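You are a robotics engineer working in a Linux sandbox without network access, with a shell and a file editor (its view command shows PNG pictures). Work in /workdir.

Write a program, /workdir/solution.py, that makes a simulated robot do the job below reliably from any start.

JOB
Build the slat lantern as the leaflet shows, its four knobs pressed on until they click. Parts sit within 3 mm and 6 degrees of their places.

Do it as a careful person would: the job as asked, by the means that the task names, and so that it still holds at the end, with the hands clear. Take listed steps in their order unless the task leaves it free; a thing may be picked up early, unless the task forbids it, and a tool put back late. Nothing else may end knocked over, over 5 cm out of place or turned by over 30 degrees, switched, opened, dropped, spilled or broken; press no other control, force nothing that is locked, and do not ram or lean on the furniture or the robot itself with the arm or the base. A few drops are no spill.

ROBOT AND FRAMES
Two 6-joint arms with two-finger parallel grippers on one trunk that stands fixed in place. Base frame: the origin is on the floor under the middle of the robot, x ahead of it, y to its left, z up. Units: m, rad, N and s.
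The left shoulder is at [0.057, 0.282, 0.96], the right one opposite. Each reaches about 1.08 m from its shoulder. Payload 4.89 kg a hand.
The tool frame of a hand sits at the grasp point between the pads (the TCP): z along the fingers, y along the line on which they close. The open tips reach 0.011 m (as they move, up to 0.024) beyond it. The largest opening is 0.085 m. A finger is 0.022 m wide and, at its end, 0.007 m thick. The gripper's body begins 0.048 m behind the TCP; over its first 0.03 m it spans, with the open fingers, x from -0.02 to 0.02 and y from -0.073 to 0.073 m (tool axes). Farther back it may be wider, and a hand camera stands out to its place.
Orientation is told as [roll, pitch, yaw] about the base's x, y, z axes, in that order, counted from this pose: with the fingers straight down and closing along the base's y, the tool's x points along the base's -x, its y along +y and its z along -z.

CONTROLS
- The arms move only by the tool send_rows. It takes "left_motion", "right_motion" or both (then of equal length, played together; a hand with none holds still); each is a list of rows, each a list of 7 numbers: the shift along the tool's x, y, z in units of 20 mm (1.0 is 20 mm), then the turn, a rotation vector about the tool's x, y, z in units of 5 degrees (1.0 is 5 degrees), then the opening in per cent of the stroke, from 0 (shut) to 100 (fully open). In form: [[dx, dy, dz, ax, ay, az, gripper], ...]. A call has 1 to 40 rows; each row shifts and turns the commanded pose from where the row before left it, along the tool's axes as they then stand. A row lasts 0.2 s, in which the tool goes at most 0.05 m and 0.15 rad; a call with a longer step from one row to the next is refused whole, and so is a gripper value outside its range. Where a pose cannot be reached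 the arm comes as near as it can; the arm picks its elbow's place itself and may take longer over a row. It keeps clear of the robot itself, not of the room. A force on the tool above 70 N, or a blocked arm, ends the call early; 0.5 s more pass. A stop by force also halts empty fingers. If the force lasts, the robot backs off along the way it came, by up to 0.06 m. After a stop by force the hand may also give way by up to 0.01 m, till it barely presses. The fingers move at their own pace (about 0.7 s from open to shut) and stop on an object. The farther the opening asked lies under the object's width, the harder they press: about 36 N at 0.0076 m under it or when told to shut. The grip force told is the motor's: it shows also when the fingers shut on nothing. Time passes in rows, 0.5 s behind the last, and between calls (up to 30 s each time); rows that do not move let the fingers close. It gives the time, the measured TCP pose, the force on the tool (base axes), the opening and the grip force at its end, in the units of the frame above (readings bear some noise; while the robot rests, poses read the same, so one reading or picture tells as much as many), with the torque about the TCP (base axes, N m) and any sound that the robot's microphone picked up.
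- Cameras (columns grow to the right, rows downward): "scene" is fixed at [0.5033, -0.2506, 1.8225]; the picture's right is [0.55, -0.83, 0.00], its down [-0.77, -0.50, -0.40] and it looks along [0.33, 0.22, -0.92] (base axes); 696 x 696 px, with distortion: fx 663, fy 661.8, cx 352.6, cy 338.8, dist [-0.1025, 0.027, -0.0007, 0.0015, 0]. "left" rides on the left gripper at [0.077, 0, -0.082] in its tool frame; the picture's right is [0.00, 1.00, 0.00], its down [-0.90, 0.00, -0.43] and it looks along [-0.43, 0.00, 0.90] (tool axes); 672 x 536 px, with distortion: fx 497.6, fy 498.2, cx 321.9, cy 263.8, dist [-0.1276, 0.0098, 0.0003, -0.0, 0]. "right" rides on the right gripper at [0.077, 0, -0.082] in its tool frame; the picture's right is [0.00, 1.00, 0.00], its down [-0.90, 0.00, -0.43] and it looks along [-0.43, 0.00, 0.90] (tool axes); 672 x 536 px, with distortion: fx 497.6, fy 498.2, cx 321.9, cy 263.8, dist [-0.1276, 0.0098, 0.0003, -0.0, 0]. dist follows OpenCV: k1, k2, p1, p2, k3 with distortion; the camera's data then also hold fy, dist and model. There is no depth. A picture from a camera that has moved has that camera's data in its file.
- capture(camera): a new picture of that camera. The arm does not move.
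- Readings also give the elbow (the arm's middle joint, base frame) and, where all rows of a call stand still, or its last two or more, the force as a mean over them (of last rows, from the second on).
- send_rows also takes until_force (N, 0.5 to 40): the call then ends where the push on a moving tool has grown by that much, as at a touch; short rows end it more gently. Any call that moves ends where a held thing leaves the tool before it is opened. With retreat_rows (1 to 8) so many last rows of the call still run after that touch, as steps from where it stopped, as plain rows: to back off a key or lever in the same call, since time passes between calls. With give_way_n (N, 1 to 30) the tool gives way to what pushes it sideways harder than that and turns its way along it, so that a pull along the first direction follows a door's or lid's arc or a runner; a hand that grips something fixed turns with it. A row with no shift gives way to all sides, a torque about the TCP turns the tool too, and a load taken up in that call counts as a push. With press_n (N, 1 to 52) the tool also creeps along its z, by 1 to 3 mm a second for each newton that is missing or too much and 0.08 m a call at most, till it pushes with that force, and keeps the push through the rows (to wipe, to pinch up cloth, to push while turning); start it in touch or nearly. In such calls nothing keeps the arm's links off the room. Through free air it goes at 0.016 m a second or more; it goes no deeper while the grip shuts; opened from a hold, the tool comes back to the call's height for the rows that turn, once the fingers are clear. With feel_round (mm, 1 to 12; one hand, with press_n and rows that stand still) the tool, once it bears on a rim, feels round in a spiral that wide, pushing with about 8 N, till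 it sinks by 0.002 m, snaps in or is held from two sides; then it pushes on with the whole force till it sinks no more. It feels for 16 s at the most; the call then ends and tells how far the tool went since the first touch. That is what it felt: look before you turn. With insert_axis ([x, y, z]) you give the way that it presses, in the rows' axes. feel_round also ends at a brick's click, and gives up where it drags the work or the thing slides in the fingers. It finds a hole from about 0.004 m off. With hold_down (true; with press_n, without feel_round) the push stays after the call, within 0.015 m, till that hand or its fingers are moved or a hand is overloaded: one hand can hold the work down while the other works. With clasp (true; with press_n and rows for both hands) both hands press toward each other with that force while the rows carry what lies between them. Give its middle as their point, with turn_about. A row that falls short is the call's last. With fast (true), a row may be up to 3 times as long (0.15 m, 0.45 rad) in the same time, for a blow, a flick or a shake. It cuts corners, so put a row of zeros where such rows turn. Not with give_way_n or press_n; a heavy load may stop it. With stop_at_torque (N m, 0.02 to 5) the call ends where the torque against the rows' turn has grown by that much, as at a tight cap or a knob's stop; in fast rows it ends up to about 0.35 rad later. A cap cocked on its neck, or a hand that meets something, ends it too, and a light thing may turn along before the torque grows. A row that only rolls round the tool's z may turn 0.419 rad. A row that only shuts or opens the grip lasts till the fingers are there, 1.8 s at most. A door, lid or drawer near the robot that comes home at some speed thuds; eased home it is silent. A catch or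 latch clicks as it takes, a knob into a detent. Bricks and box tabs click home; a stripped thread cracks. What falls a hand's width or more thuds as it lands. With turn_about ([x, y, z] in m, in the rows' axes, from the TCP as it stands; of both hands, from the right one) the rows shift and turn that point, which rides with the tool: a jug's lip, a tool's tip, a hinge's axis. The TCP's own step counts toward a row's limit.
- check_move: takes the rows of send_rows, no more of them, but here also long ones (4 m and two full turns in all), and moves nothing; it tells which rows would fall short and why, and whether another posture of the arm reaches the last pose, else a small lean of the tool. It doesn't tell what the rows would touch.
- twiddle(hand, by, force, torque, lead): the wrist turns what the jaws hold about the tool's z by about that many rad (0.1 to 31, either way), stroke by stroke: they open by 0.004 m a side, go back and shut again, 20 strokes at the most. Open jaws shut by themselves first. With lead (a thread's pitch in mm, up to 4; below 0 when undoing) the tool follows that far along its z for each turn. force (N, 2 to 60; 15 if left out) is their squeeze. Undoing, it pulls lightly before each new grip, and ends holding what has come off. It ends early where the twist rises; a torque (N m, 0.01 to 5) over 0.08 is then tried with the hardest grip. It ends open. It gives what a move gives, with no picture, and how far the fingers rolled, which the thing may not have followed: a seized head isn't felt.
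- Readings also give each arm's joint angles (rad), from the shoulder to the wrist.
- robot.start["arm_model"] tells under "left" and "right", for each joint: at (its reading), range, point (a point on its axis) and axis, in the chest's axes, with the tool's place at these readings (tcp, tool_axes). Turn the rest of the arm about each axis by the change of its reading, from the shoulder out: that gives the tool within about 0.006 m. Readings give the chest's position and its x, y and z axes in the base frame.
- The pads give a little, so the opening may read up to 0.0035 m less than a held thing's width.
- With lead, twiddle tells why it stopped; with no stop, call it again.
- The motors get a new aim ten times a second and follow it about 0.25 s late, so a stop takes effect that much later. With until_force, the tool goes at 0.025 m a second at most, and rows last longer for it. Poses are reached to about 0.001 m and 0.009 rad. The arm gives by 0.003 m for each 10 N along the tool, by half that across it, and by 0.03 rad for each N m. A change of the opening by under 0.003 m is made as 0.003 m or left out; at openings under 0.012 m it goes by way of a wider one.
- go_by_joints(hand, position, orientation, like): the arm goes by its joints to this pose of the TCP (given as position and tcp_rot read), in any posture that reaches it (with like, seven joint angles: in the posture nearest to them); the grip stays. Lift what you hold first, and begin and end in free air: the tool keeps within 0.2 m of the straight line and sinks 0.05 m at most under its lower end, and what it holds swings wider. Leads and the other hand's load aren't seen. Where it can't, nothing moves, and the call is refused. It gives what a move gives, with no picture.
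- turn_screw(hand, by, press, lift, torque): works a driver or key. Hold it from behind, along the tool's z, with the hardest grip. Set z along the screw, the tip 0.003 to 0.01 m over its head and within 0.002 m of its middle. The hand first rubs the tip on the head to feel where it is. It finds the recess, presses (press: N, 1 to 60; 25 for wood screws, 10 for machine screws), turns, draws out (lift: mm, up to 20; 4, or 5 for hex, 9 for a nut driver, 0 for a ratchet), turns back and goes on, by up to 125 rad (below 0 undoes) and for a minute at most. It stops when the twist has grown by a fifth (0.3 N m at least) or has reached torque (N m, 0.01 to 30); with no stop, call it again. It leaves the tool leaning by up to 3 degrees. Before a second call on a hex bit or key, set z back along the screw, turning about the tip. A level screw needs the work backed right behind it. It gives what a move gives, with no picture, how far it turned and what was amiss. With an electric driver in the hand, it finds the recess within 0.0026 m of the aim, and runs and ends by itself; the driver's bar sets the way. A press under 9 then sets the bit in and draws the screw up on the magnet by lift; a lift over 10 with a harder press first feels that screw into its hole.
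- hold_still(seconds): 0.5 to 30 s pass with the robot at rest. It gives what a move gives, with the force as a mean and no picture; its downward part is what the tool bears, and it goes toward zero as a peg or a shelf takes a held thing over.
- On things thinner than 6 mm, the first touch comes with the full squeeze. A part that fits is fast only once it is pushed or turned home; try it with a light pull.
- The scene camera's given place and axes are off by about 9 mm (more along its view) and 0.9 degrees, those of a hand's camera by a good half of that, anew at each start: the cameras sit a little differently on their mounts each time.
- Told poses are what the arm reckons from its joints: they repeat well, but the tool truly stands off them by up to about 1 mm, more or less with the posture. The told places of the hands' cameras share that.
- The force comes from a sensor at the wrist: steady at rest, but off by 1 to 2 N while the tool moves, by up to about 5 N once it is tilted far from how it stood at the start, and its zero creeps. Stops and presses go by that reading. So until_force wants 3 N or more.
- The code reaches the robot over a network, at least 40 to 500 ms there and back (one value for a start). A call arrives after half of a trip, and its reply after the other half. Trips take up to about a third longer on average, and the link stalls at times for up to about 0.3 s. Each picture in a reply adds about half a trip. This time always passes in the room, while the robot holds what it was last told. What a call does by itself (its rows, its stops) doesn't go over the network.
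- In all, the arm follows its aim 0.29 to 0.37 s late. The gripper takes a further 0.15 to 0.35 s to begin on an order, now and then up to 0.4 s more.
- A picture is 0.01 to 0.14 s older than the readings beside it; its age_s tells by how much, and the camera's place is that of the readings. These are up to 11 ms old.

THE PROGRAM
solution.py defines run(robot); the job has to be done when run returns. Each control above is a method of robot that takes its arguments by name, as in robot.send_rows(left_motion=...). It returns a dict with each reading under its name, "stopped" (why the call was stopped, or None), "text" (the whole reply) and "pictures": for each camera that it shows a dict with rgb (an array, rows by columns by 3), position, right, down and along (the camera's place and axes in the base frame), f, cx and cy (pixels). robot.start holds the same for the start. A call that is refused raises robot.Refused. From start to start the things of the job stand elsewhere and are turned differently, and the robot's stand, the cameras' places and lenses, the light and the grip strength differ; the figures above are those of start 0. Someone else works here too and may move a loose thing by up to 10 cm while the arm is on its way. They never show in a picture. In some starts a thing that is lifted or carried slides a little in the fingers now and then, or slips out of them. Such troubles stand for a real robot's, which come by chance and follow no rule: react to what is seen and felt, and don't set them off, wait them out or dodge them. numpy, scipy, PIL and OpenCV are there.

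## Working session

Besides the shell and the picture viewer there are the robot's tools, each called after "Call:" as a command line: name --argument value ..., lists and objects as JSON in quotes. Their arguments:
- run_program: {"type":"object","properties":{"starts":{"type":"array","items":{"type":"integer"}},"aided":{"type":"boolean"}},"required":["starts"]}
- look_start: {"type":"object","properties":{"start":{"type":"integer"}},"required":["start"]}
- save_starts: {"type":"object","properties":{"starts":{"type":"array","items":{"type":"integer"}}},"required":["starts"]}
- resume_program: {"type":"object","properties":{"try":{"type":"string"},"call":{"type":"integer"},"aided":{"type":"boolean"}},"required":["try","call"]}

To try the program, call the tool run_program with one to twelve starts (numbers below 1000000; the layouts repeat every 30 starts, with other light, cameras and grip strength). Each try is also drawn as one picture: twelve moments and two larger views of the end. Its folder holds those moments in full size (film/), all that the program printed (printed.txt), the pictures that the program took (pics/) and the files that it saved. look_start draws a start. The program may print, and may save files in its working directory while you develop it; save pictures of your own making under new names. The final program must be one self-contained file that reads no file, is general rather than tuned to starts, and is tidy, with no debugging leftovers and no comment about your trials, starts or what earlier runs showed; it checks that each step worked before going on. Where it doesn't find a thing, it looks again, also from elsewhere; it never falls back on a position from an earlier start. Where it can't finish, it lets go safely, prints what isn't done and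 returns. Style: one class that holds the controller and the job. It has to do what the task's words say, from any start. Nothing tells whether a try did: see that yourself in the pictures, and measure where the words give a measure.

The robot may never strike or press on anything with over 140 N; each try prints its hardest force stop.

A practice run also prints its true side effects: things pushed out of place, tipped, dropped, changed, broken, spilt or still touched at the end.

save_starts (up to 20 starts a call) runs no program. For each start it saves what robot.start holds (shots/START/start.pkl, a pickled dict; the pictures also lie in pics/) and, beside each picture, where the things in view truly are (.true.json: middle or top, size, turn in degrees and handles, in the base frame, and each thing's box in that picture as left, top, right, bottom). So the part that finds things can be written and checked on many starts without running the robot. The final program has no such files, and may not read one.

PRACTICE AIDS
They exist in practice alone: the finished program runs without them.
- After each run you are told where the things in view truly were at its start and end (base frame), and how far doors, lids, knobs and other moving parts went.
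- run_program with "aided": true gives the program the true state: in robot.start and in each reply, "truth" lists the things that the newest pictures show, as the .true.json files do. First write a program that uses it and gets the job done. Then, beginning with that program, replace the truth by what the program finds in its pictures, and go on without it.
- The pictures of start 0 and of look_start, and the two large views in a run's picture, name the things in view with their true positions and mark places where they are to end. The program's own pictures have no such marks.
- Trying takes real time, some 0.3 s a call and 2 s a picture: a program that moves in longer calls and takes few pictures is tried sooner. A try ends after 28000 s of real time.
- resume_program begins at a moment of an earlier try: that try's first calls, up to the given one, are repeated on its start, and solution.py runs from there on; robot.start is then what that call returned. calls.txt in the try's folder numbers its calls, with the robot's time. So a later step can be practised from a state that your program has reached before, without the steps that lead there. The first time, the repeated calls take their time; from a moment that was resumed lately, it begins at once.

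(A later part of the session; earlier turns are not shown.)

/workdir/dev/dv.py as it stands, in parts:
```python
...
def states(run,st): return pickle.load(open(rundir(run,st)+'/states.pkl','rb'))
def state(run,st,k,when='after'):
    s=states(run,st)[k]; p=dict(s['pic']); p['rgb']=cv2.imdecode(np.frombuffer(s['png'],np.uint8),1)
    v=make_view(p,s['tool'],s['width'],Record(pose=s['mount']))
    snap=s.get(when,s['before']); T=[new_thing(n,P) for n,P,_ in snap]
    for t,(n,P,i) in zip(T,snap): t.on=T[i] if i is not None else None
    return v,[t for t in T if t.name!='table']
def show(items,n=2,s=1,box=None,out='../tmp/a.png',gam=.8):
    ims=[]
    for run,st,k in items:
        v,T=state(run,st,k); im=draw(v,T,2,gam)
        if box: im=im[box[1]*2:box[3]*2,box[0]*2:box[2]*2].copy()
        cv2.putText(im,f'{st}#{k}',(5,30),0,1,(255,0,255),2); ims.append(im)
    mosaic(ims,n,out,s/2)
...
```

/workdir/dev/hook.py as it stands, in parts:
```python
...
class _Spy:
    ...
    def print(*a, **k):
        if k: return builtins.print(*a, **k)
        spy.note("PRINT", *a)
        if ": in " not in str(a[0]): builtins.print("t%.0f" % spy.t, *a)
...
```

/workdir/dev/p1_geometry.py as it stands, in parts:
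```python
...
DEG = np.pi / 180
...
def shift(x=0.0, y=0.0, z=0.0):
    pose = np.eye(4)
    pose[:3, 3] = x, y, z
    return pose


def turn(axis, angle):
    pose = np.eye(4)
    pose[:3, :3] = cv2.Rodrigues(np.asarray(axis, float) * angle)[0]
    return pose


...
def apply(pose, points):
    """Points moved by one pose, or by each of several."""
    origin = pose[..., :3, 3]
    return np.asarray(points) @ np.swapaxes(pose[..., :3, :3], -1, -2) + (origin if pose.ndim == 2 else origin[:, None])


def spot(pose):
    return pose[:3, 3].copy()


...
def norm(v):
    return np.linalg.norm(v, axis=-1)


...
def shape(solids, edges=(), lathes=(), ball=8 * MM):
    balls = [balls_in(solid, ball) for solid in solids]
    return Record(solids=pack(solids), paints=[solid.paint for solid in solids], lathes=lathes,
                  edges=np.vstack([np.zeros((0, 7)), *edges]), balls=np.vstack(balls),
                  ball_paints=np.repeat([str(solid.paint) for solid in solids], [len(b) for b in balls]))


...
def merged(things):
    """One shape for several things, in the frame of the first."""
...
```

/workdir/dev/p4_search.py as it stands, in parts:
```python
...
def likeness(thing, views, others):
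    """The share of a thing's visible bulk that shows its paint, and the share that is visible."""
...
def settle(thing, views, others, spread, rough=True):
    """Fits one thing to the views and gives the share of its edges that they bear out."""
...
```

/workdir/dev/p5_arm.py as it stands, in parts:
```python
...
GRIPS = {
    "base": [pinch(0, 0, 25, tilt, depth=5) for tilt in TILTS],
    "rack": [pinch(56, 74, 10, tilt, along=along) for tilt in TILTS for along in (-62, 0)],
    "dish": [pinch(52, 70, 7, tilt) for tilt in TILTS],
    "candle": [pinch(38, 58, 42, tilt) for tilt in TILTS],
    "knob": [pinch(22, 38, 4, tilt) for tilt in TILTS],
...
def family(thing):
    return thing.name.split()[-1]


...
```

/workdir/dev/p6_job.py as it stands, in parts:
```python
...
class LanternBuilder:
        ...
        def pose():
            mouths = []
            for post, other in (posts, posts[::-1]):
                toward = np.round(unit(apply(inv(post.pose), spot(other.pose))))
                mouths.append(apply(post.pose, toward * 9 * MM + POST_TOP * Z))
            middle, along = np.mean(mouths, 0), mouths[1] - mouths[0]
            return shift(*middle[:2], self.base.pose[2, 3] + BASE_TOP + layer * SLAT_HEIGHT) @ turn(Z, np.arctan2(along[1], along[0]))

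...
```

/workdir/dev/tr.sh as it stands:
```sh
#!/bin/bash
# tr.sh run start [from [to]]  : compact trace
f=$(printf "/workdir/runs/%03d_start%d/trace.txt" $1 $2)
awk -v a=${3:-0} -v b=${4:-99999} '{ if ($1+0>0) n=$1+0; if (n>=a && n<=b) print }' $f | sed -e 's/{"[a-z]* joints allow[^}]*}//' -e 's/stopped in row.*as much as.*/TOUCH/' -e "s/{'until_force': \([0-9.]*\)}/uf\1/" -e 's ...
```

Call:
run_program --starts '[0,6,7,9,13,14,16,27]'

```text
start 0: the program ran to its end; ended at 1251 s after 648 calls; force stops 0; side effects: none; picture: runs/013_start0/film.png
truly, at the start (base frame, m): lantern base middle [0.777, -0.062, 0.754], turned -17.0 degrees; candle dish middle [0.785, -0.349, 0.75], turned 149.0 degrees; pillar candle middle [0.839, -0.426, 0.775], turned -113.0 degrees; corner post middle [0.844, -0.207, 0.83], turned -88.0 degrees; corner post middle [0.72, -0.21, 0.83], turned 2.0 degrees; door post middle [0.906, -0.205, 0.83], turned -88.0 degrees; door post middle [0.782, -0.209, 0.83], turned 92.0 degrees; red slat middle [0.799, 0.114, 0.765], turned -87.0 degrees; red slat middle [0.675, 0.108, 0.765], turned -87.0 degrees; red slat middle [0.891, 0.12, 0.765], turned -87.0 degrees; yellow slat middle [0.737, 0.111, 0.765], turned -87.0 degrees; yellow slat middle [0.922, 0.121, 0.765], turned -87.0 degrees; yellow slat middle [0.829, 0.116, 0.765], turned -87.0 degrees; teal slat middle [0.706, 0.109, 0.765], turned -87.0 degrees; teal slat middle [0.86, 0.118, 0.765], turned -87.0 degrees; teal slat middle [0.768, 0.113, 0.765], turned -87.0 degrees
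truly, at the end (base frame, m): lantern base middle [0.707, -0.048, 0.754], turned -18.0 degrees; candle dish middle [0.707, -0.049, 0.773], turned 158.0 degrees; pillar candle middle [0.707, -0.049, 0.803], turned -86.0 degrees; corner post middle [0.776, -0.013, 0.832], turned 162.0 degrees; corner post middle [0.743, -0.118, 0.832], turned 72.0 degrees; door post middle [0.672, 0.021, 0.832], turned -18.0 degrees; door post middle [0.638, -0.084, 0.832], turned -18.0 degrees; red slat middle [0.759, -0.065, 0.787], turned -108.0 degrees; red slat middle [0.69, -0.101, 0.787], turned -18.0 degrees; red slat middle [0.724, 0.004, 0.787], turned -17.0 degrees; yellow slat middle [0.69, -0.101, 0.826], turned -18.0 degrees; yellow slat middle [0.724, 0.004, 0.826], turned -18.0 degrees; yellow slat middle [0.76, -0.065, 0.826], turned -108.0 degrees; teal slat middle [0.69, -0.101, 0.865], turned -18.0 degrees; teal slat middle [0.724, 0.004, 0.865], turned -18.0 degrees; teal slat middle [0.76, -0.065, 0.865], turned -108.0 degrees
t1076 looking for the knob
t1251 The lantern is built.
end t1251 calls 648 pics 159 cpu 57

start 6: the program ran to its end; ended at 1020 s after 601 calls; force stops 0; side effects: lantern knob on the floor; picture: runs/013_start6/film.png
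truly, at the start (base frame, m): lantern base middle [0.895, -0.064, 0.754], turned -17.0 degrees; candle dish middle [0.967, -0.311, 0.75], turned 35.0 degrees; pillar candle middle [0.743, -0.096, 0.775], turned 48.0 degrees; corner post middle [0.841, -0.213, 0.83], turned -86.0 degrees; corner post middle [0.717, -0.222, 0.83], turned 4.0 degrees; door post middle [0.903, -0.209, 0.83], turned -86.0 degrees; door post middle [0.779, -0.218, 0.83], turned 94.0 degrees; red slat middle [0.802, 0.143, 0.765], turned -78.0 degrees; red slat middle [0.681, 0.116, 0.765], turned -78.0 degrees; red slat middle [0.893, 0.163, 0.765], turned -78.0 degrees; yellow slat middle [0.742, 0.13, 0.765], turned -78.0 degrees; yellow slat middle [0.924, 0.169, 0.765], turned -78.0 degrees; yellow slat middle [0.833, 0.15, 0.765], turned -78.0 degrees; teal slat middle [0.712, 0.123, 0.765], turned -78.0 degrees; teal slat middle [0.863, 0.156, 0.765], turned -78.0 degrees; teal slat middle [0.772, 0.136, 0.765], turned -78.0 degrees
truly, at the end (base frame, m): lantern base middle [0.719, -0.042, 0.754], turned -26.0 degrees; candle dish middle [0.718, -0.042, 0.773], turned 53.0 degrees; pillar candle middle [0.717, -0.041, 0.803], turned 52.0 degrees; corner post middle [0.792, -0.016, 0.832], turned 154.0 degrees; door post middle [0.693, 0.032, 0.832], turned -26.0 degrees; red slat middle [0.768, -0.066, 0.787], turned -116.0 degrees; red slat middle [0.743, 0.007, 0.787], turned -26.0 degrees; yellow slat middle [0.744, 0.008, 0.826], turned -26.0 degrees; lantern top middle [0.719, -0.042, 0.917], turned -116.0 degrees; post knob middle [0.744, -0.115, 0.912], turned -7.0 degrees; post knob middle [0.746, -0.446, 0.752], turned -144.0 degrees; post knob middle [0.771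, -0.379, 0.752], turned -18.0 degrees; post block middle [0.81, -0.216, 0.753], turned -86.0 degrees; leaflet middle [1.16, -0.166, 0.873], turned -98.0 degrees
t108 looking for the base
t839 the frame can't be made out in the fingers
t964 looking for the base
t1007 CRASH ['bring', 'persist', '<lambda>', 'carry', 'put', 'check_load']
t1007 Stopped: the knob can't be made out in the fingers
t1020 Stopped: the right arm stopped in row 4 (right hand): the held thing left the tool; the commanded pose is now the measured one
t1020 Not done: knob, knob's click, knob, knob's click, knob, knob's click
end t1020 calls 601 pics 166 cpu 72

start 7: the program ran to its end; ended at 1321 s after 712 calls; force stops 0; side effects: none; picture: runs/013_start7/film.png
truly, at the start (base frame, m): lantern base middle [0.888, -0.135, 0.754], turned -175.0 degrees; candle dish middle [0.723, -0.388, 0.75], turned -78.0 degrees; pillar candle middle [0.835, -0.563, 0.775], turned -30.0 degrees; corner post middle [0.858, -0.275, 0.83], turned -80.0 degrees; corner post middle [0.736, -0.297, 0.83], turned 10.0 degrees; door post middle [0.919, -0.264, 0.83], turned -80.0 degrees; door post middle [0.797, -0.286, 0.83], turned 100.0 degrees; red slat middle [0.8, 0.048, 0.765], turned -92.0 degrees; red slat middle [0.676, 0.052, 0.765], turned -92.0 degrees; red slat middle [0.893, 0.045, 0.765], turned -92.0 degrees; yellow slat middle [0.738, 0.05, 0.765], turned -92.0 degrees; yellow slat middle [0.924, 0.044, 0.765], turned -92.0 degrees; yellow slat middle [0.831, 0.047, 0.765], turned -92.0 degrees; teal slat middle [0.707, 0.051, 0.765], turned -92.0 degrees; teal slat middle [0.862, 0.046, 0.765], turned -92.0 degrees; teal slat middle [0.769, 0.049, 0.765], turned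 -92.0 degrees
truly, at the end (base frame, m): lantern base middle [0.709, -0.109, 0.754], turned -175.0 degrees; candle dish middle [0.708, -0.109, 0.773], turned -28.0 degrees; pillar candle middle [0.707, -0.109, 0.803], turned 5.0 degrees; corner post middle [0.759, -0.05, 0.832], turned -175.0 degrees; corner post middle [0.768, -0.159, 0.832], turned 95.0 degrees; door post middle [0.649, -0.059, 0.832], turned 5.0 degrees; door post middle [0.658, -0.168, 0.832], turned 5.0 degrees; red slat middle [0.763, -0.105, 0.787], turned -85.0 degrees; red slat middle [0.713, -0.165, 0.787], turned 5.0 degrees; red slat middle [0.704, -0.054, 0.787], turned 5.0 degrees; yellow slat middle [0.713, -0.164, 0.826], turned -175.0 degrees; yellow slat middle [0.703, -0.054, 0.826], turned 5.0 degrees; yellow slat middle [0.763, -0.104, 0.826], turned -85.0 degrees; teal slat middle [0.713, -0.164, 0.865], turned 5.0 degrees; teal slat middle [0.703, -0.054, 0.865], turned 5.0 degrees; teal slat middle [0.763, -0.104, 0.865], turned -85.0 degrees
t86 looking for the base
t1321 The lantern is built.
end t1321 calls 712 pics 178 cpu 67

start 9: the program ran to its end; ended at 1082 s after 698 calls; force stops 0; side effects: none; picture: runs/013_start9/film.png
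truly, at the start (base frame, m): lantern base middle [0.776, -0.038, 0.754], turned 140.0 degrees; candle dish middle [0.752, -0.287, 0.75], turned 88.0 degrees; pillar candle middle [0.984, -0.03, 0.775], turned 145.0 degrees; corner post middle [0.926, -0.193, 0.83], turned -92.0 degrees; corner post middle [0.802, -0.189, 0.83], turned -2.0 degrees; door post middle [0.988, -0.195, 0.83], turned -92.0 degrees; door post middle [0.864, -0.191, 0.83], turned 88.0 degrees; red slat middle [0.823, 0.162, 0.765], turned -92.0 degrees; red slat middle [0.699, 0.166, 0.765], turned -92.0 degrees; red slat middle [0.916, 0.158, 0.765], turned -92.0 degrees; yellow slat middle [0.761, 0.164, 0.765], turned -92.0 degrees; yellow slat middle [0.947, 0.157, 0.765], turned -92.0 degrees; yellow slat middle [0.854, 0.161, 0.765], turned -92.0 degrees; teal slat middle [0.73, 0.165, 0.765], turned -92.0 degrees; teal slat middle [0.885, 0.16, 0.765], turned -92.0 degrees; teal slat middle [0.792, 0.163, 0.765], turned -92.0 degrees
truly, at the end (base frame, m): lantern base middle [0.728, -0.006, 0.754], turned 142.0 degrees; candle dish middle [0.727, -0.006, 0.773], turned 110.0 degrees; pillar candle middle [0.727, -0.005, 0.803], turned 152.0 degrees; corner post middle [0.65, -0.015, 0.832], turned -38.0 degrees; corner post middle [0.737, -0.083, 0.832], turned 52.0 degrees; door post middle [0.805, 0.003, 0.832], turned -128.0 degrees; door post middle [0.719, 0.071, 0.832], turned -128.0 degrees; red slat middle [0.694, -0.049, 0.787], turned -38.0 degrees; red slat middle [0.685, 0.028, 0.787], turned 51.0 degrees; red slat middle [0.771, -0.04, 0.787], turned 51.0 degrees; yellow slat middle [0.685, 0.028, 0.826], turned 52.0 degrees; yellow slat middle [0.771, -0.04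, 0.826], turned 51.0 degrees; yellow slat middle [0.694, -0.049, 0.826], turned -38.0 degrees; teal slat middle [0.685, 0.028, 0.865], turned 52.0 degrees; teal slat middle [0.771, -0.04, 0.865], turned 52.0 degrees; teal slat middle [0.694, -0.049, 0.865], turned -38.0 degrees
t1082 The lantern is built.
end t1082 calls 698 pics 170 cpu 56

start 13: the program ran to its end; ended at 1245 s after 675 calls; force stops 0; side effects: none; picture: runs/013_start13/film.png
truly, at the start (base frame, m): lantern base middle [0.809, -0.13, 0.754], turned -85.0 degrees; candle dish middle [0.86, -0.369, 0.75], turned 68.0 degrees; pillar candle middle [0.914, -0.457, 0.775], turned 134.0 degrees; corner post middle [0.851, -0.27, 0.83], turned -84.0 degrees; corner post middle [0.728, -0.283, 0.83], turned 6.0 degrees; door post middle [0.913, -0.264, 0.83], turned -84.0 degrees; door post middle [0.79, -0.276, 0.83], turned 96.0 degrees; red slat middle [0.797, 0.033, 0.765], turned -94.0 degrees; red slat middle [0.674, 0.041, 0.765], turned -94.0 degrees; red slat middle [0.89, 0.027, 0.765], turned -94.0 degrees; yellow slat middle [0.735, 0.037, 0.765], turned -94.0 degrees; yellow slat middle [0.921, 0.025, 0.765], turned -94.0 degrees; yellow slat middle [0.828, 0.031, 0.765], turned -94.0 degrees; teal slat middle [0.705, 0.039, 0.765], turned -94.0 degrees; teal slat middle [0.859, 0.029, 0.765], turned -94.0 degrees; teal slat middle [0.766, 0.035, 0.765], turned -94.0 degrees
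truly, at the end (base frame, m): lantern base middle [0.7, -0.12, 0.754], turned -85.0 degrees; candle dish middle [0.7, -0.12, 0.773], turned 87.0 degrees; pillar candle middle [0.7, -0.121, 0.803], turned 169.0 degrees; corner post middle [0.75, -0.06, 0.832], turned -175.0 degrees; corner post middle [0.76, -0.17, 0.832], turned 95.0 degrees; door post middle [0.64, -0.07, 0.832], turned 5.0 degrees; door post middle [0.65, -0.179, 0.832], turned 5.0 degrees; red slat middle [0.755, -0.115, 0.787], turned -85.0 degrees; red slat middle [0.704, -0.175, 0.787], turned 5.0 degrees; red slat middle [0.696, -0.065, 0.787], turned 5.0 degrees; yellow slat middle [0.705, -0.174, 0.826], turned -175.0 degrees; yellow slat middle [0.695, -0.064, 0.826], turned 5.0 degrees; yellow slat middle [0.755, -0.116, 0.826], turned -85.0 degrees; teal slat middle [0.705, -0.175, 0.865], turned 5.0 degrees; teal slat middle [0.695, -0.065, 0.865], turned 5.0 degrees; teal slat middle [0.755, -0.115, 0.865], turned -85.0 degrees
t1245 The lantern is built.
end t1245 calls 675 pics 163 cpu 68

start 14: the program ran to its end; ended at 606 s after 368 calls; force stops 0; side effects: none; picture: runs/013_start14/film.png
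truly, at the start (base frame, m): lantern base middle [0.81, -0.059, 0.754], turned -84.0 degrees; candle dish middle [0.646, -0.214, 0.75], turned -31.0 degrees; pillar candle middle [0.802, -0.31, 0.775], turned -11.0 degrees; corner post middle [0.871, -0.206, 0.83], turned -89.0 degrees; corner post middle [0.747, -0.207, 0.83], turned 1.0 degrees; door post middle [0.933, -0.205, 0.83], turned -89.0 degrees; door post middle [0.809, -0.207, 0.83], turned 91.0 degrees; red slat middle [0.862, 0.106, 0.765], turned -92.0 degrees; red slat middle [0.738, 0.11, 0.765], turned -92.0 degrees; red slat middle [0.955, 0.102, 0.765], turned -92.0 degrees; yellow slat middle [0.8, 0.108, 0.765], turned -92.0 degrees; yellow slat middle [0.986, 0.101, 0.765], turned -92.0 degrees; yellow slat middle [0.893, 0.105, 0.765], turned -92.0 degrees; teal slat middle [0.769, 0.109, 0.765], turned -92.0 degrees; teal slat middle [0.924, 0.104, 0.765], turned -92.0 degrees; teal slat middle [0.831, 0.107, 0.765], turned -92.0 degrees
truly, at the end (base frame, m): lantern base middle [0.7, -0.068, 0.754], turned -82.0 degrees; candle dish middle [0.7, -0.069, 0.773], turned -7.0 degrees; pillar candle middle [0.699, -0.069, 0.803], turned 13.0 degrees; corner post middle [0.747, -0.006, 0.832], turned -172.0 degrees; corner post middle [0.763, -0.115, 0.832], turned 98.0 degrees; door post middle [0.638, -0.021, 0.832], turned 9.0 degrees; door post middle [0.653, -0.13, 0.832], turned 8.0 degrees; red slat middle [0.754, -0.06, 0.787], turned -82.0 degrees; red slat middle [0.647, 0.123, 0.771], turned -93.0 degrees; red slat middle [0.692, -0.013, 0.787], turned 9.0 degrees; yellow slat middle [0.71, 0.136, 0.765], turned -92.0 degrees; yellow slat middle [0.896, 0.128, 0.765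], turned -92.0 degrees; yellow slat middle [0.803, 0.132, 0.765], turned -92.0 degrees; teal slat middle [0.679, 0.137, 0.765], turned -92.0 degrees; teal slat middle [0.834, 0.131, 0.765], turned -92.0 degrees; teal slat middle [0.741, 0.135, 0.765], turned -92.0 degrees
t102 looking for the dish
t517 the red slat has slipped out of the fingers
t530 looking for the slat rack
t543 looking for the slat rack
t556 looking for the slat rack
t569 looking for the slat rack
t583 looking for the slat rack
t596 looking for the slat rack
t599 CRASH ['build', 'build', 'install', 'bring', 'persist']
t599 Stopped: the red slat could not be placed
t606 Not done: yellow slat, teal slat, yellow slat, teal slat, red slat, yellow slat, teal slat, frame, knob, knob's click, knob, knob's click, knob, knob's click, knob, knob's click
end t606 calls 368 pics 104 cpu 39

start 16: the program ran to its end; ended at 1082 s after 672 calls; force stops 0; side effects: none; picture: runs/013_start16/film.png
truly, at the start (base frame, m): lantern base middle [0.825, 0.076, 0.754], turned -79.0 degrees; candle dish middle [1.037, -0.205, 0.75], turned -104.0 degrees; pillar candle middle [0.726, -0.189, 0.775], turned -30.0 degrees; corner post middle [0.857, -0.114, 0.83], turned -91.0 degrees; corner post middle [0.733, -0.113, 0.83], turned -1.0 degrees; door post middle [0.919, -0.115, 0.83], turned -91.0 degrees; door post middle [0.795, -0.114, 0.83], turned 89.0 degrees; red slat middle [0.821, 0.273, 0.765], turned -79.0 degrees; red slat middle [0.699, 0.249, 0.765], turned -79.0 degrees; red slat middle [0.912, 0.29, 0.765], turned -79.0 degrees; yellow slat middle [0.76, 0.261, 0.765], turned -79.0 degrees; yellow slat middle [0.942, 0.296, 0.765], turned -79.0 degrees; yellow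 slat middle [0.851, 0.278, 0.765], turned -79.0 degrees; teal slat middle [0.729, 0.255, 0.765], turned -79.0 degrees; teal slat middle [0.882, 0.284, 0.765], turned -79.0 degrees; teal slat middle [0.79, 0.267, 0.765], turned -79.0 degrees
truly, at the end (base frame, m): lantern base middle [0.705, 0.03, 0.754], turned -75.0 degrees; candle dish middle [0.704, 0.029, 0.773], turned -90.0 degrees; pillar candle middle [0.704, 0.029, 0.803], turned -29.0 degrees; corner post middle [0.744, 0.097, 0.832], turned -165.0 degrees; corner post middle [0.772, -0.009, 0.832], turned 105.0 degrees; door post middle [0.638, 0.069, 0.832], turned 15.0 degrees; door post middle [0.666, -0.037, 0.832], turned 15.0 degrees; red slat middle [0.759, 0.044, 0.787], turned -75.0 degrees; red slat middle [0.719, -0.023, 0.787], turned 15.0 degrees; red slat middle [0.691, 0.083, 0.787], turned 15.0 degrees; yellow slat middle [0.719, -0.023, 0.826], turned 15.0 degrees; yellow slat middle [0.759, 0.044, 0.826], turned -75.0 degrees; teal slat middle [0.719, -0.023, 0.865], turned 15.0 degrees; teal slat middle [0.758, 0.044, 0.865], turned -75.0 degrees; lantern top middle [0.705, 0.03, 0.917], turned -75.0 degrees; post knob middle [0.666, -0.037, 0.912], turned 84.0 degrees
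t106 looking for the base
t1082 The lantern is built.
end t1082 calls 672 pics 169 cpu 57

start 27: the program ran to its end; ended at 946 s after 603 calls; force stops 0; side effects: lantern knob on the floor; picture: runs/013_start27/film.png
truly, at the start (base frame, m): lantern base middle [0.865, 0.003, 0.754], turned 88.0 degrees; candle dish middle [0.706, 0.084, 0.75], turned 60.0 degrees; pillar candle middle [1.031, -0.362, 0.775], turned 120.0 degrees; corner post middle [0.847, -0.163, 0.83], turned -88.0 degrees; corner post middle [0.723, -0.168, 0.83], turned 2.0 degrees; door post middle [0.909, -0.161, 0.83], turned -88.0 degrees; door post middle [0.785, -0.166, 0.83], turned 92.0 degrees; red slat middle [0.82, 0.22, 0.765], turned -81.0 degrees; red slat middle [0.698, 0.2, 0.765], turned -81.0 degrees; red slat middle [0.912, 0.235, 0.765], turned -81.0 degrees; yellow slat middle [0.759, 0.21, 0.765], turned -81.0 degrees; yellow slat middle [0.942, 0.24, 0.765], turned -81.0 degrees; yellow slat middle [0.851, 0.225, 0.765], turned -81.0 degrees; teal slat middle [0.728, 0.205, 0.765], turned -81.0 degrees; teal slat middle [0.881, 0.23, 0.765], turned -81.0 degrees; teal slat middle [0.789, 0.215, 0.765], turned -81.0 degrees
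truly, at the end (base frame, m): lantern base middle [0.725, -0.014, 0.754], turned 87.0 degrees; candle dish middle [0.725, -0.014, 0.773], turned 57.0 degrees; pillar candle middle [0.725, -0.014, 0.803], turned 147.0 degrees; corner post middle [0.667, -0.065, 0.832], turned -3.0 degrees; corner post middle [0.777, -0.072, 0.832], turned 87.0 degrees; door post middle [0.783, 0.038, 0.832], turned -93.0 degrees; door post middle [0.673, 0.044, 0.832], turned -92.0 degrees; red slat middle [0.722, -0.068, 0.787], turned -4.0 degrees; red slat middle [0.67, -0.011, 0.787], turned -93.0 degrees; red slat middle [0.78, -0.017, 0.787], turned -93.0 degrees; yellow slat middle [0.671, -0.011, 0.826], turned -93.0 degrees; yellow slat middle [0.78, -0.017, 0.826], turned -93.0 degrees; lantern top middle [0.725, -0.013, 0.917], turned 177.0 degrees; post knob middle [0.555, -0.328, 0.012], turned -47.0 degrees; post knob middle [0.641, -0.391, 0.752], turned -75.0 degrees; post knob middle [0.667, -0.065, 0.912], turned -50.0 degrees
t894 looking for the base
t935 CRASH ['bring', 'persist', '<lambda>', 'carry', 'put', 'check_load']
t935 Stopped: the knob can't be made out in the fingers
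t946 Stopped: the right arm stopped in row 1 (right hand): the held thing left the tool; the commanded pose is now the measured one
t946 Not done: knob, knob's click, knob, knob's click, knob, knob's click
end t946 calls 603 pics 159 cpu 56
```

```bash
cd /workdir/dev; W=150 ./tr.sh 13 27 574 603 | grep -v '^ refit post\|Traceback\|File\|\^\^' | head -60
```

```text
574 t888 R take/shut_on/set_opening r1 p [827.5,-261.6,768.7] F [-0.3,0.5,0.8] w 21.8 
575 t890 R take r4 p [827.3,-261.6,780.4] F [-0.3,0.2,0.2] w 21.8 
576 LOOK#146 right take
 fit_load knob d [-0.12,0.58,0.03] [-0.27,0.0,0.4] sup 0.73/24
577 t894 R put/travel r18 p [777.8,-71.2,955.3] F [-0.4,0.7,-0.1] w 21.8 
578 LOOK#147 right put
 fit_load knob d [0.73,0.18,-1.27] [-0.0,-0.0,0.0] sup 0.58/24 0.77/24
 refit base d [0.0,0.0,0.0] [0.0,0.0,0.0] sup 0.67/558 0.71/558
PRINT looking for the base
579 t899 R put/seek/search/peer/travel/travel r14 p [539.6,-359.5,1119.8] F [-0.2,0.3,-0.4] w 21.8 
580 t903 L put/seek/search/peer/travel r14 p [738.7,-21.8,1041.3] F [-0.5,0.3,-0.4] w 85.1 
581 LOOK#148 left put/seek/search/peer
582 t906 L put/seek/search/peer/travel r8 p [731.6,-28.0,1039.8] F [-0.7,1.0,-0.7] w 85.1 
583 LOOK#149 left put/seek/search/peer
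584 t910 L put/seek/search/peer/travel r13 p [741.4,-10.9,1039.6] F [-1.2,0.2,0.3] w 85.1 
585 LOOK#150 left put/seek/search/peer
586 t915 L put/seek/search/overview/travel r15 p [659.1,450.0,1149.5] F [-1.3,0.2,-0.5] w 85.1 
587 LOOK#151 left put/seek/search/overview
588 t918 L put/seek/search/overview/travel r11 p [659.0,150.0,1150.6] F [-1.2,0.8,-0.2] w 85.1 
589 LOOK#152 left put/seek/search/overview
590 t921 L put/seek/search/overview/travel/travel r10 p [540.0,359.6,1119.1] F [-0.9,-0.3,0.2] w 85.1 
591 t924 R put/seek/search/overview/travel r11 p [660.0,-120.5,1149.4] F [-0.2,0.0,0.0] w 85.1 {'heard': 'thud,thud'}
592 LOOK#153 right put/seek/search/overview
593 t927 R put/seek/search/overview/travel r10 p [659.5,-380.4,1150.5] F [-0.1,0.6,0.1] w 85.1 
594 LOOK#154 right put/seek/search/overview
595 t933 R put/travel r14 p [828.4,-260.4,782.7] F [-0.4,0.1,0.3] w 85.1 
596 LOOK#155 right put
 fit_load knob d [0.0,0.0,0.0] [0.0,0.0,0.0] sup 0.01/29 0.08/29
597 t935 R put/check_load r6 p [828.4,-261.1,832.9] F [0.0,0.5,-0.4] w 85.1 
598 LOOK#156 right put/check_load
 fit_load knob d [0.0,0.0,0.0] [0.0,0.0,0.0] sup 0.01/58 0.04/58 0.03/58 0.02/59 0.04/59 0.04/58 0.04/58 0.02/58 0.04/59 0.05/58 0.03/58 0.02/59 0.04/
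599 LOOK#157 left 
600 LOOK#158 right 
PRINT Stopped: the knob can't be made out in the fingers
601 t940 L clear/travel r3 p [540.0,359.6,1120.1] F [-0.9,-0.4,-0.4] w 85.1 
602 t944 R clear r20 uf4.0 p [828.8,-260.5,751.2] F [-0.1,1.1,1.9] w 85.1 TOUCH {'TOUCH
603 t946 R clear/let_go/set_opening r1 p [830.0,-261.4,762.9] F [-0.6,0.1,2.6] w 38.7 stopped in row 1 (right hand): the held thing left the tool; the
 TEXT 't: 946.0\nleft_position: [0.5399,0.3597,1.1202]\nleft_tcp_rot: [-0.002,0.003,0.0]\nleft_contact_force: [-1.2,0.4,-0.4]\nleft_mean force: [-0.71
PRINT Stopped: the right arm stopped in row 1 (right hand): the held thing left the tool; the commanded pose is now the measured one
PRINT Not done: knob,knob's click,knob,knob's click,knob,knob's click
```

```bash
cd /workdir/dev && grep -n "PRINT" ../runs/013_start14/trace.txt | tail -9 | head -3; n=$(grep -B3 "slipped out" ../runs/013_start14/trace.txt | grep -o '^[0-9]*' | head -1); W=150 ./tr.sh 13 14 $((n-3)) $((n+12))
```

```text
492:PRINT looking for the slat rack
506:PRINT looking for the slat rack
520:PRINT looking for the slat rack
310 t512 R take r5 p [647.4,131.0,814.9] F [0.7,-0.1,-0.8] w 5.9 
311 LOOK#82 right take
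 fit_load red slat d [-0.18,0.32,-0.24] [0.26,-0.04,0.09] sup 0.94/41
312 t514 R put/travel r22 p [646.8,132.0,964.6] F [0.9,-0.5,-0.5] w 0.0 stopped in row 5 (right hand): the held thing left the tool; the commanded pos
 TEXT 't: 513.8\nleft_position: [0.5383,0.3591,1.1207]\nleft_tcp_rot: [0.002,0.003,0.005]\nleft_contact_force: [-0.3,0.1,0.0]\nleft_wrist_torque: [0.0
313 t515 R put/travel/let_go/set_opening r1 p [646.8,132.0,964.4] F [0.8,-0.3,-0.9] w 18.1 
314 t517 R put/travel/let_go/back_off r7 p [646.2,131.8,1035.0] F [0.6,-0.2,-0.9] w 18.1 
PRINT the red slat has slipped out of the fingers
315 t520 R sits/peer/travel r10 p [685.7,146.9,862.9] F [0.6,-0.1,-0.2] w 18.1 
316 LOOK#83 right sits/peer
 refit slat rack d [0.22,0.36,-0.78] [0.01,-0.05,-0.01] sup 0.88/624
 refit red slat d [0.27,-0.01,0.6] [-0.07,0.04,0.17] sup 0.58/97 0.58/97
 refit red slat d [0.35,-0.02,0.02] [-0.0,0.02,0.16] sup 0.59/96 0.59/96
317 t523 R take/reach_for/travel r9 p [648.8,131.5,862.7] F [0.7,0.2,-0.5] w 18.1 
318 LOOK#84 right take/reach_for
 refit slat rack d [0.13,0.47,0.28] [0.05,-0.04,0.16] sup 0.77/497
 refit red slat d [-0.43,0.02,0.0] [-0.01,-0.04,-1.11] sup 0.59/123 0.60/123
319 t526 R take/reach_for r4 p [648.1,130.2,836.7] F [0.6,0.3,-0.4] w 18.1 
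320 t527 R take/reach_for r5 uf6.0 p [648.1,130.5,818.4] F [0.2,-0.2,-0.4] w 18.1 
321 LOOK#85 right take/reach_for
 refit slat rack d [0.01,-0.23,-0.26] [0.05,-0.01,-0.04] sup 0.78/396
 refit red slat d [0.0,0.0,0.0] [0.0,0.0,0.0] sup 0.48/117 0.39/123
322 t530 R take/reach_for r7 p [647.6,130.7,887.6] F [0.6,0.5,-0.8] w 18.1 
PRINT looking for the slat rack
323 t533 R take/reach_for/seek/search/peer/travel r10 p [742.7,109.8,1039.1] F [0.5,-0.2,-0.6] w 85.3 
324 LOOK#86 right take/reach_for/seek/search/peer
 refit red slat d [-1.14,-3.09,-0.06] [0.05,-0.01,-1.77] sup 0.69/53 0.86/48
325 t536 R take/reach_for/travel r10 p [646.6,128.3,862.5] F [0.7,0.1,-0.5] w 18.1 
```

```bash
cd /workdir/dev && cat > t26.py <<'E'
from dv import *
show([(13,14,82),(13,14,83),(13,14,85),(13,27,147)],2,1)
E
OMP_NUM_THREADS=1 python t26.py; python - <<'E'
import pickle,numpy as np,glob
for run,st in((12,6),(12,7),(12,14),(13,14)):
    M=pickle.load(open(f'/workdir/runs/{run:03d}_start{st}/moves.pkl','rb'))
    for i,(n,stack,h,tool,kw,rep) in enumerate(M):
        if i and rep[h+'_grip_width']<.002 and ('take' in stack or 'put' in stack) and M[i-1][5][h+'_grip_width']>.004:
            r=np.array(kw[h+'_motion']); print(run,st,n,stack[-25:],len(r),'dz mm',np.round(r[:7,2].cumsum()*-20),(rep['stopped'] or '')[:18],'rise %.0f'%((rep[h+'_position'][2]-tool[2,3])*1e3),rep.get('heard'))
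E
```

```text
12 6 400 ll/bring/carry/take/glide 5 dz mm [ 5. 11. 16. 22. 22.]  rise 23 None
12 7 263 ll/bring/carry/take/glide 5 dz mm [ 5. 11. 16. 22. 22.]  rise 23 None
12 14 230 ll/bring/carry/take/glide 5 dz mm [ 5. 11. 16. 22. 22.] stopped in row 5 ( rise 22 None
13 14 312 ll/bring/carry/put/travel 22 dz mm [ 15.  45.  89. 133. 162. 178. 178.] stopped in row 5 ( rise 150 None
```

View /workdir/tmp/a.png

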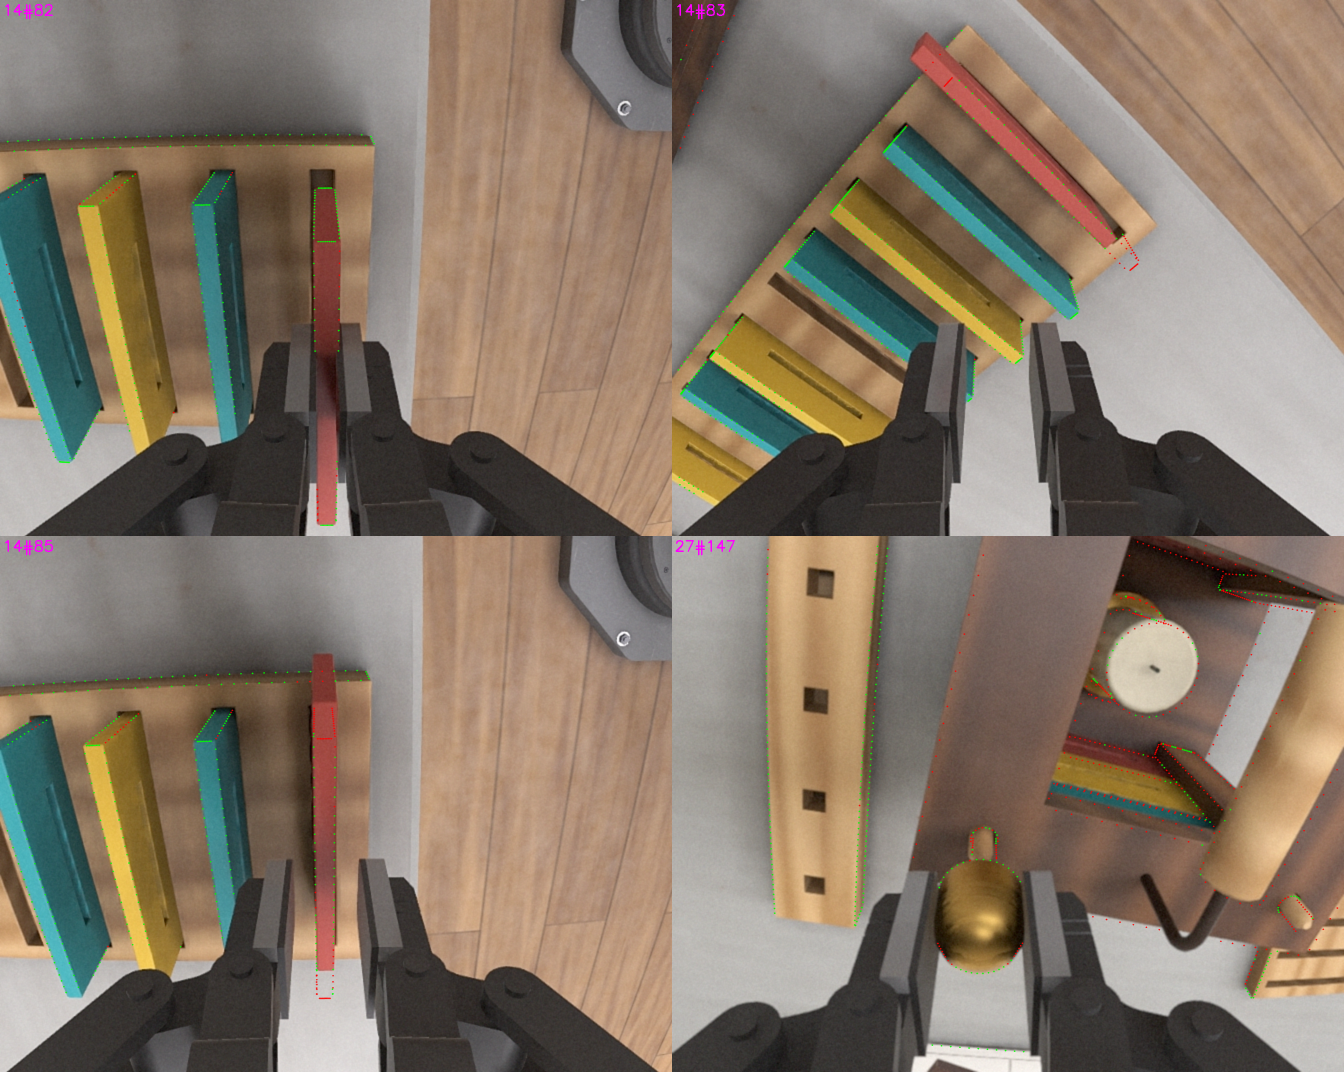

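```bash
cd /workdir/dev && cat > t27.py <<'E'
from dv import *
from multiprocessing import Pool
def job(a):
    run,st=a; rng=np.random.default_rng(st); out=[]
    for k,s in enumerate(states(run,st)):
        ctx=s['stack'].split('/')
        if not(ctx[-2] in('put','reach_for','press')): continue
        if rng.random()>.35: continue
        v,T=state(run,st,k,'after')
        if ctx[-2]=='reach_for':
            t=min([t for t in T if family(t) in GRIPS],key=lambda t:norm(apply(t.pose,t.shape.balls[:,:3])-apply(v.tool,[0,0,.03])).min()); root=t.on or t
        else: root=[t for t in T if t.name=='base'][0]
        G=[root]+[t for t in T if t.on is root]; O=[t for t in T if not any(t is g for g in G)]; form=merged(G)
        for d in (0,rng.uniform(.015,.04),rng.uniform(.04,.1)):
            a=rng.uniform(0,7); P=shift(d*np.cos(a),d*np.sin(a))@root.pose@turn(Z,rng.normal()*3*DEG*(d>0)); best=(0,0,0)
            for rough in(False,True):
                w=Record(name=root.name,shape=form,pose=P); s=settle(w,[v],O,(6,6,.7,.1,.1,3),rough)
                best=max(best,(s,likeness(w,[v],O)[0],norm(spot(w.pose)-spot(root.pose))))
            if d==0 or best[2]>.004: out.append((root.name+('+' if len(G)>3 and root.name=='base' else ''),d>0,*best[:2],st,k))
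    return out
if __name__=='__main__':
    with Pool(2) as p: R=sum(p.map(job,[(13,s) for s in(0,6,7,9,13,16,27)]),[])
    for n in sorted({r[0] for r in R}):
        a=sorted(r[2:4] for r in R if r[0]==n and not r[1]); b=sorted(r[2:4] for r in R if r[0]==n and r[1])
        print(n,len(a),'there',['%.2f/%.1f'%x for x in a[:4]],'like min %.2f'%min(x[1] for x in a),'| moved',len(b),['%.2f/%.1f'%x for x in b[-5:]])
E
OMP_NUM_THREADS=1 timeout 570 python t27.py
```

```text
multiprocessing.pool.RemoteTraceback: 
"""
Traceback (most recent call last):
  File "/workdir/dev/t27.py", line 7, in job
    if not(ctx[-2] in('put','reach_for','press')): continue
           ~~~^^^^
IndexError: list index out of range
"""

The above exception was the direct cause of the following exception:

Traceback (most recent call last):
  File "/workdir/dev/t27.py", line 22, in <module>
    with Pool(2) as p: R=sum(p.map(job,[(13,s) for s in(0,6,7,9,13,16,27)]),[])
                             ~~~~~^^^^^^^^^^^^^^^^^^^^^^^^^^^^^^^^^^^^^^^^^
IndexError: list index out of range
```

```bash
cd /workdir/dev && sed -i "s/ctx=s\['stack'\].split('\/')/ctx=['']+s['stack'].split('\/')/" t27.py && OMP_NUM_THREADS=1 timeout 570 python t27.py 2>&1 | tail -12
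```

```text
base 30 there ['0.00/0.0', '0.00/0.0', '0.00/0.0', '0.43/0.9'] like min 0.00 | moved 60 ['0.24/0.7', '0.25/0.1', '0.28/0.5', '0.31/0.6', '0.38/0.7']
base+ 79 there ['0.00/0.0', '0.71/0.5', '0.71/0.2', '0.74/0.3'] like min 0.00 | moved 158 ['0.34/0.1', '0.34/0.1', '0.37/0.4', '0.41/0.2', '0.42/0.3']
candle 9 there ['0.71/0.9', '0.79/0.9', '0.80/0.8', '0.81/1.0'] like min 0.78 | moved 18 ['0.13/0.0', '0.14/0.8', '0.15/0.0', '0.27/0.0', '0.30/0.0']
dish 15 there ['0.75/0.8', '0.81/0.7', '0.81/0.7', '0.82/0.8'] like min 0.54 | moved 30 ['0.18/0.7', '0.23/0.9', '0.24/0.7', '0.25/0.7', '0.27/0.9']
frame 11 there ['0.93/0.7', '0.94/0.5', '0.94/0.6', '0.96/0.7'] like min 0.47 | moved 22 ['0.27/0.4', '0.31/0.5', '0.33/0.4', '0.35/0.4', '0.48/0.6']
knob 23 there ['0.80/1.0', '0.81/1.0', '0.86/1.0', '0.87/1.0'] like min 0.82 | moved 46 ['0.27/0.7', '0.28/0.0', '0.30/0.0', '0.31/0.0', '0.35/0.0']
post rack 22 there ['0.83/0.4', '0.83/0.7', '0.84/0.7', '0.85/0.8'] like min 0.43 | moved 43 ['0.36/0.5', '0.37/0.3', '0.47/0.7', '0.49/0.0', '1.00/0.8']
slat rack 62 there ['0.68/0.8', '0.73/0.9', '0.75/0.7', '0.79/0.7'] like min 0.54 | moved 124 ['0.64/0.5', '0.78/0.0', '0.81/0.1', '0.91/0.1', '0.96/0.0']
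```

```bash
cd /workdir/dev && awk '/def spare_places/,/taking and placing/' p6_job.py; grep -n "slit\|hole" ../start0/*.txt 2>/dev/null | head -3
```

```text
    def spare_places(self, part, keep_off=()):
        """Seats on the table, free and easy to reach, where a part can wait."""
        lo, hi = top_of(self.table)
        points = np.array(list(itertools.product(np.arange(lo[0] + 0.05, 0.9, 0.02), np.arange(lo[1] + 0.15, hi[1] - 0.1, 0.02), [TABLE_TOP + 0.01])))
        size = norm(part.shape.balls[:, :2]).max()
        room = distances(solids_of([*self.without(part), *keep_off]), points).min(0) - size
        stretch = np.min([posture(arm, np.array([shift(*p) @ DOWN for p in points])).stretch for arm in self.arms], 0)
        cost = 0.5 * norm(points - spot(part.pose)) + 5 * np.maximum(0.08 - room, 0) + 3 * np.maximum(stretch - 0.7, 0)
        cost[room < 0.035] = np.inf
        poses = []
        while len(poses) < 5 and np.isfinite(cost.min()):
            point = points[cost.argmin()]
            poses.append(shift(*point[:2], TABLE_TOP))
            cost[norm(points - point) < 0.05] = np.inf
        return [seat("a spare place", pose.copy, 0) for pose in poses]

    # ------------------------------------------------------------ taking and placing
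```

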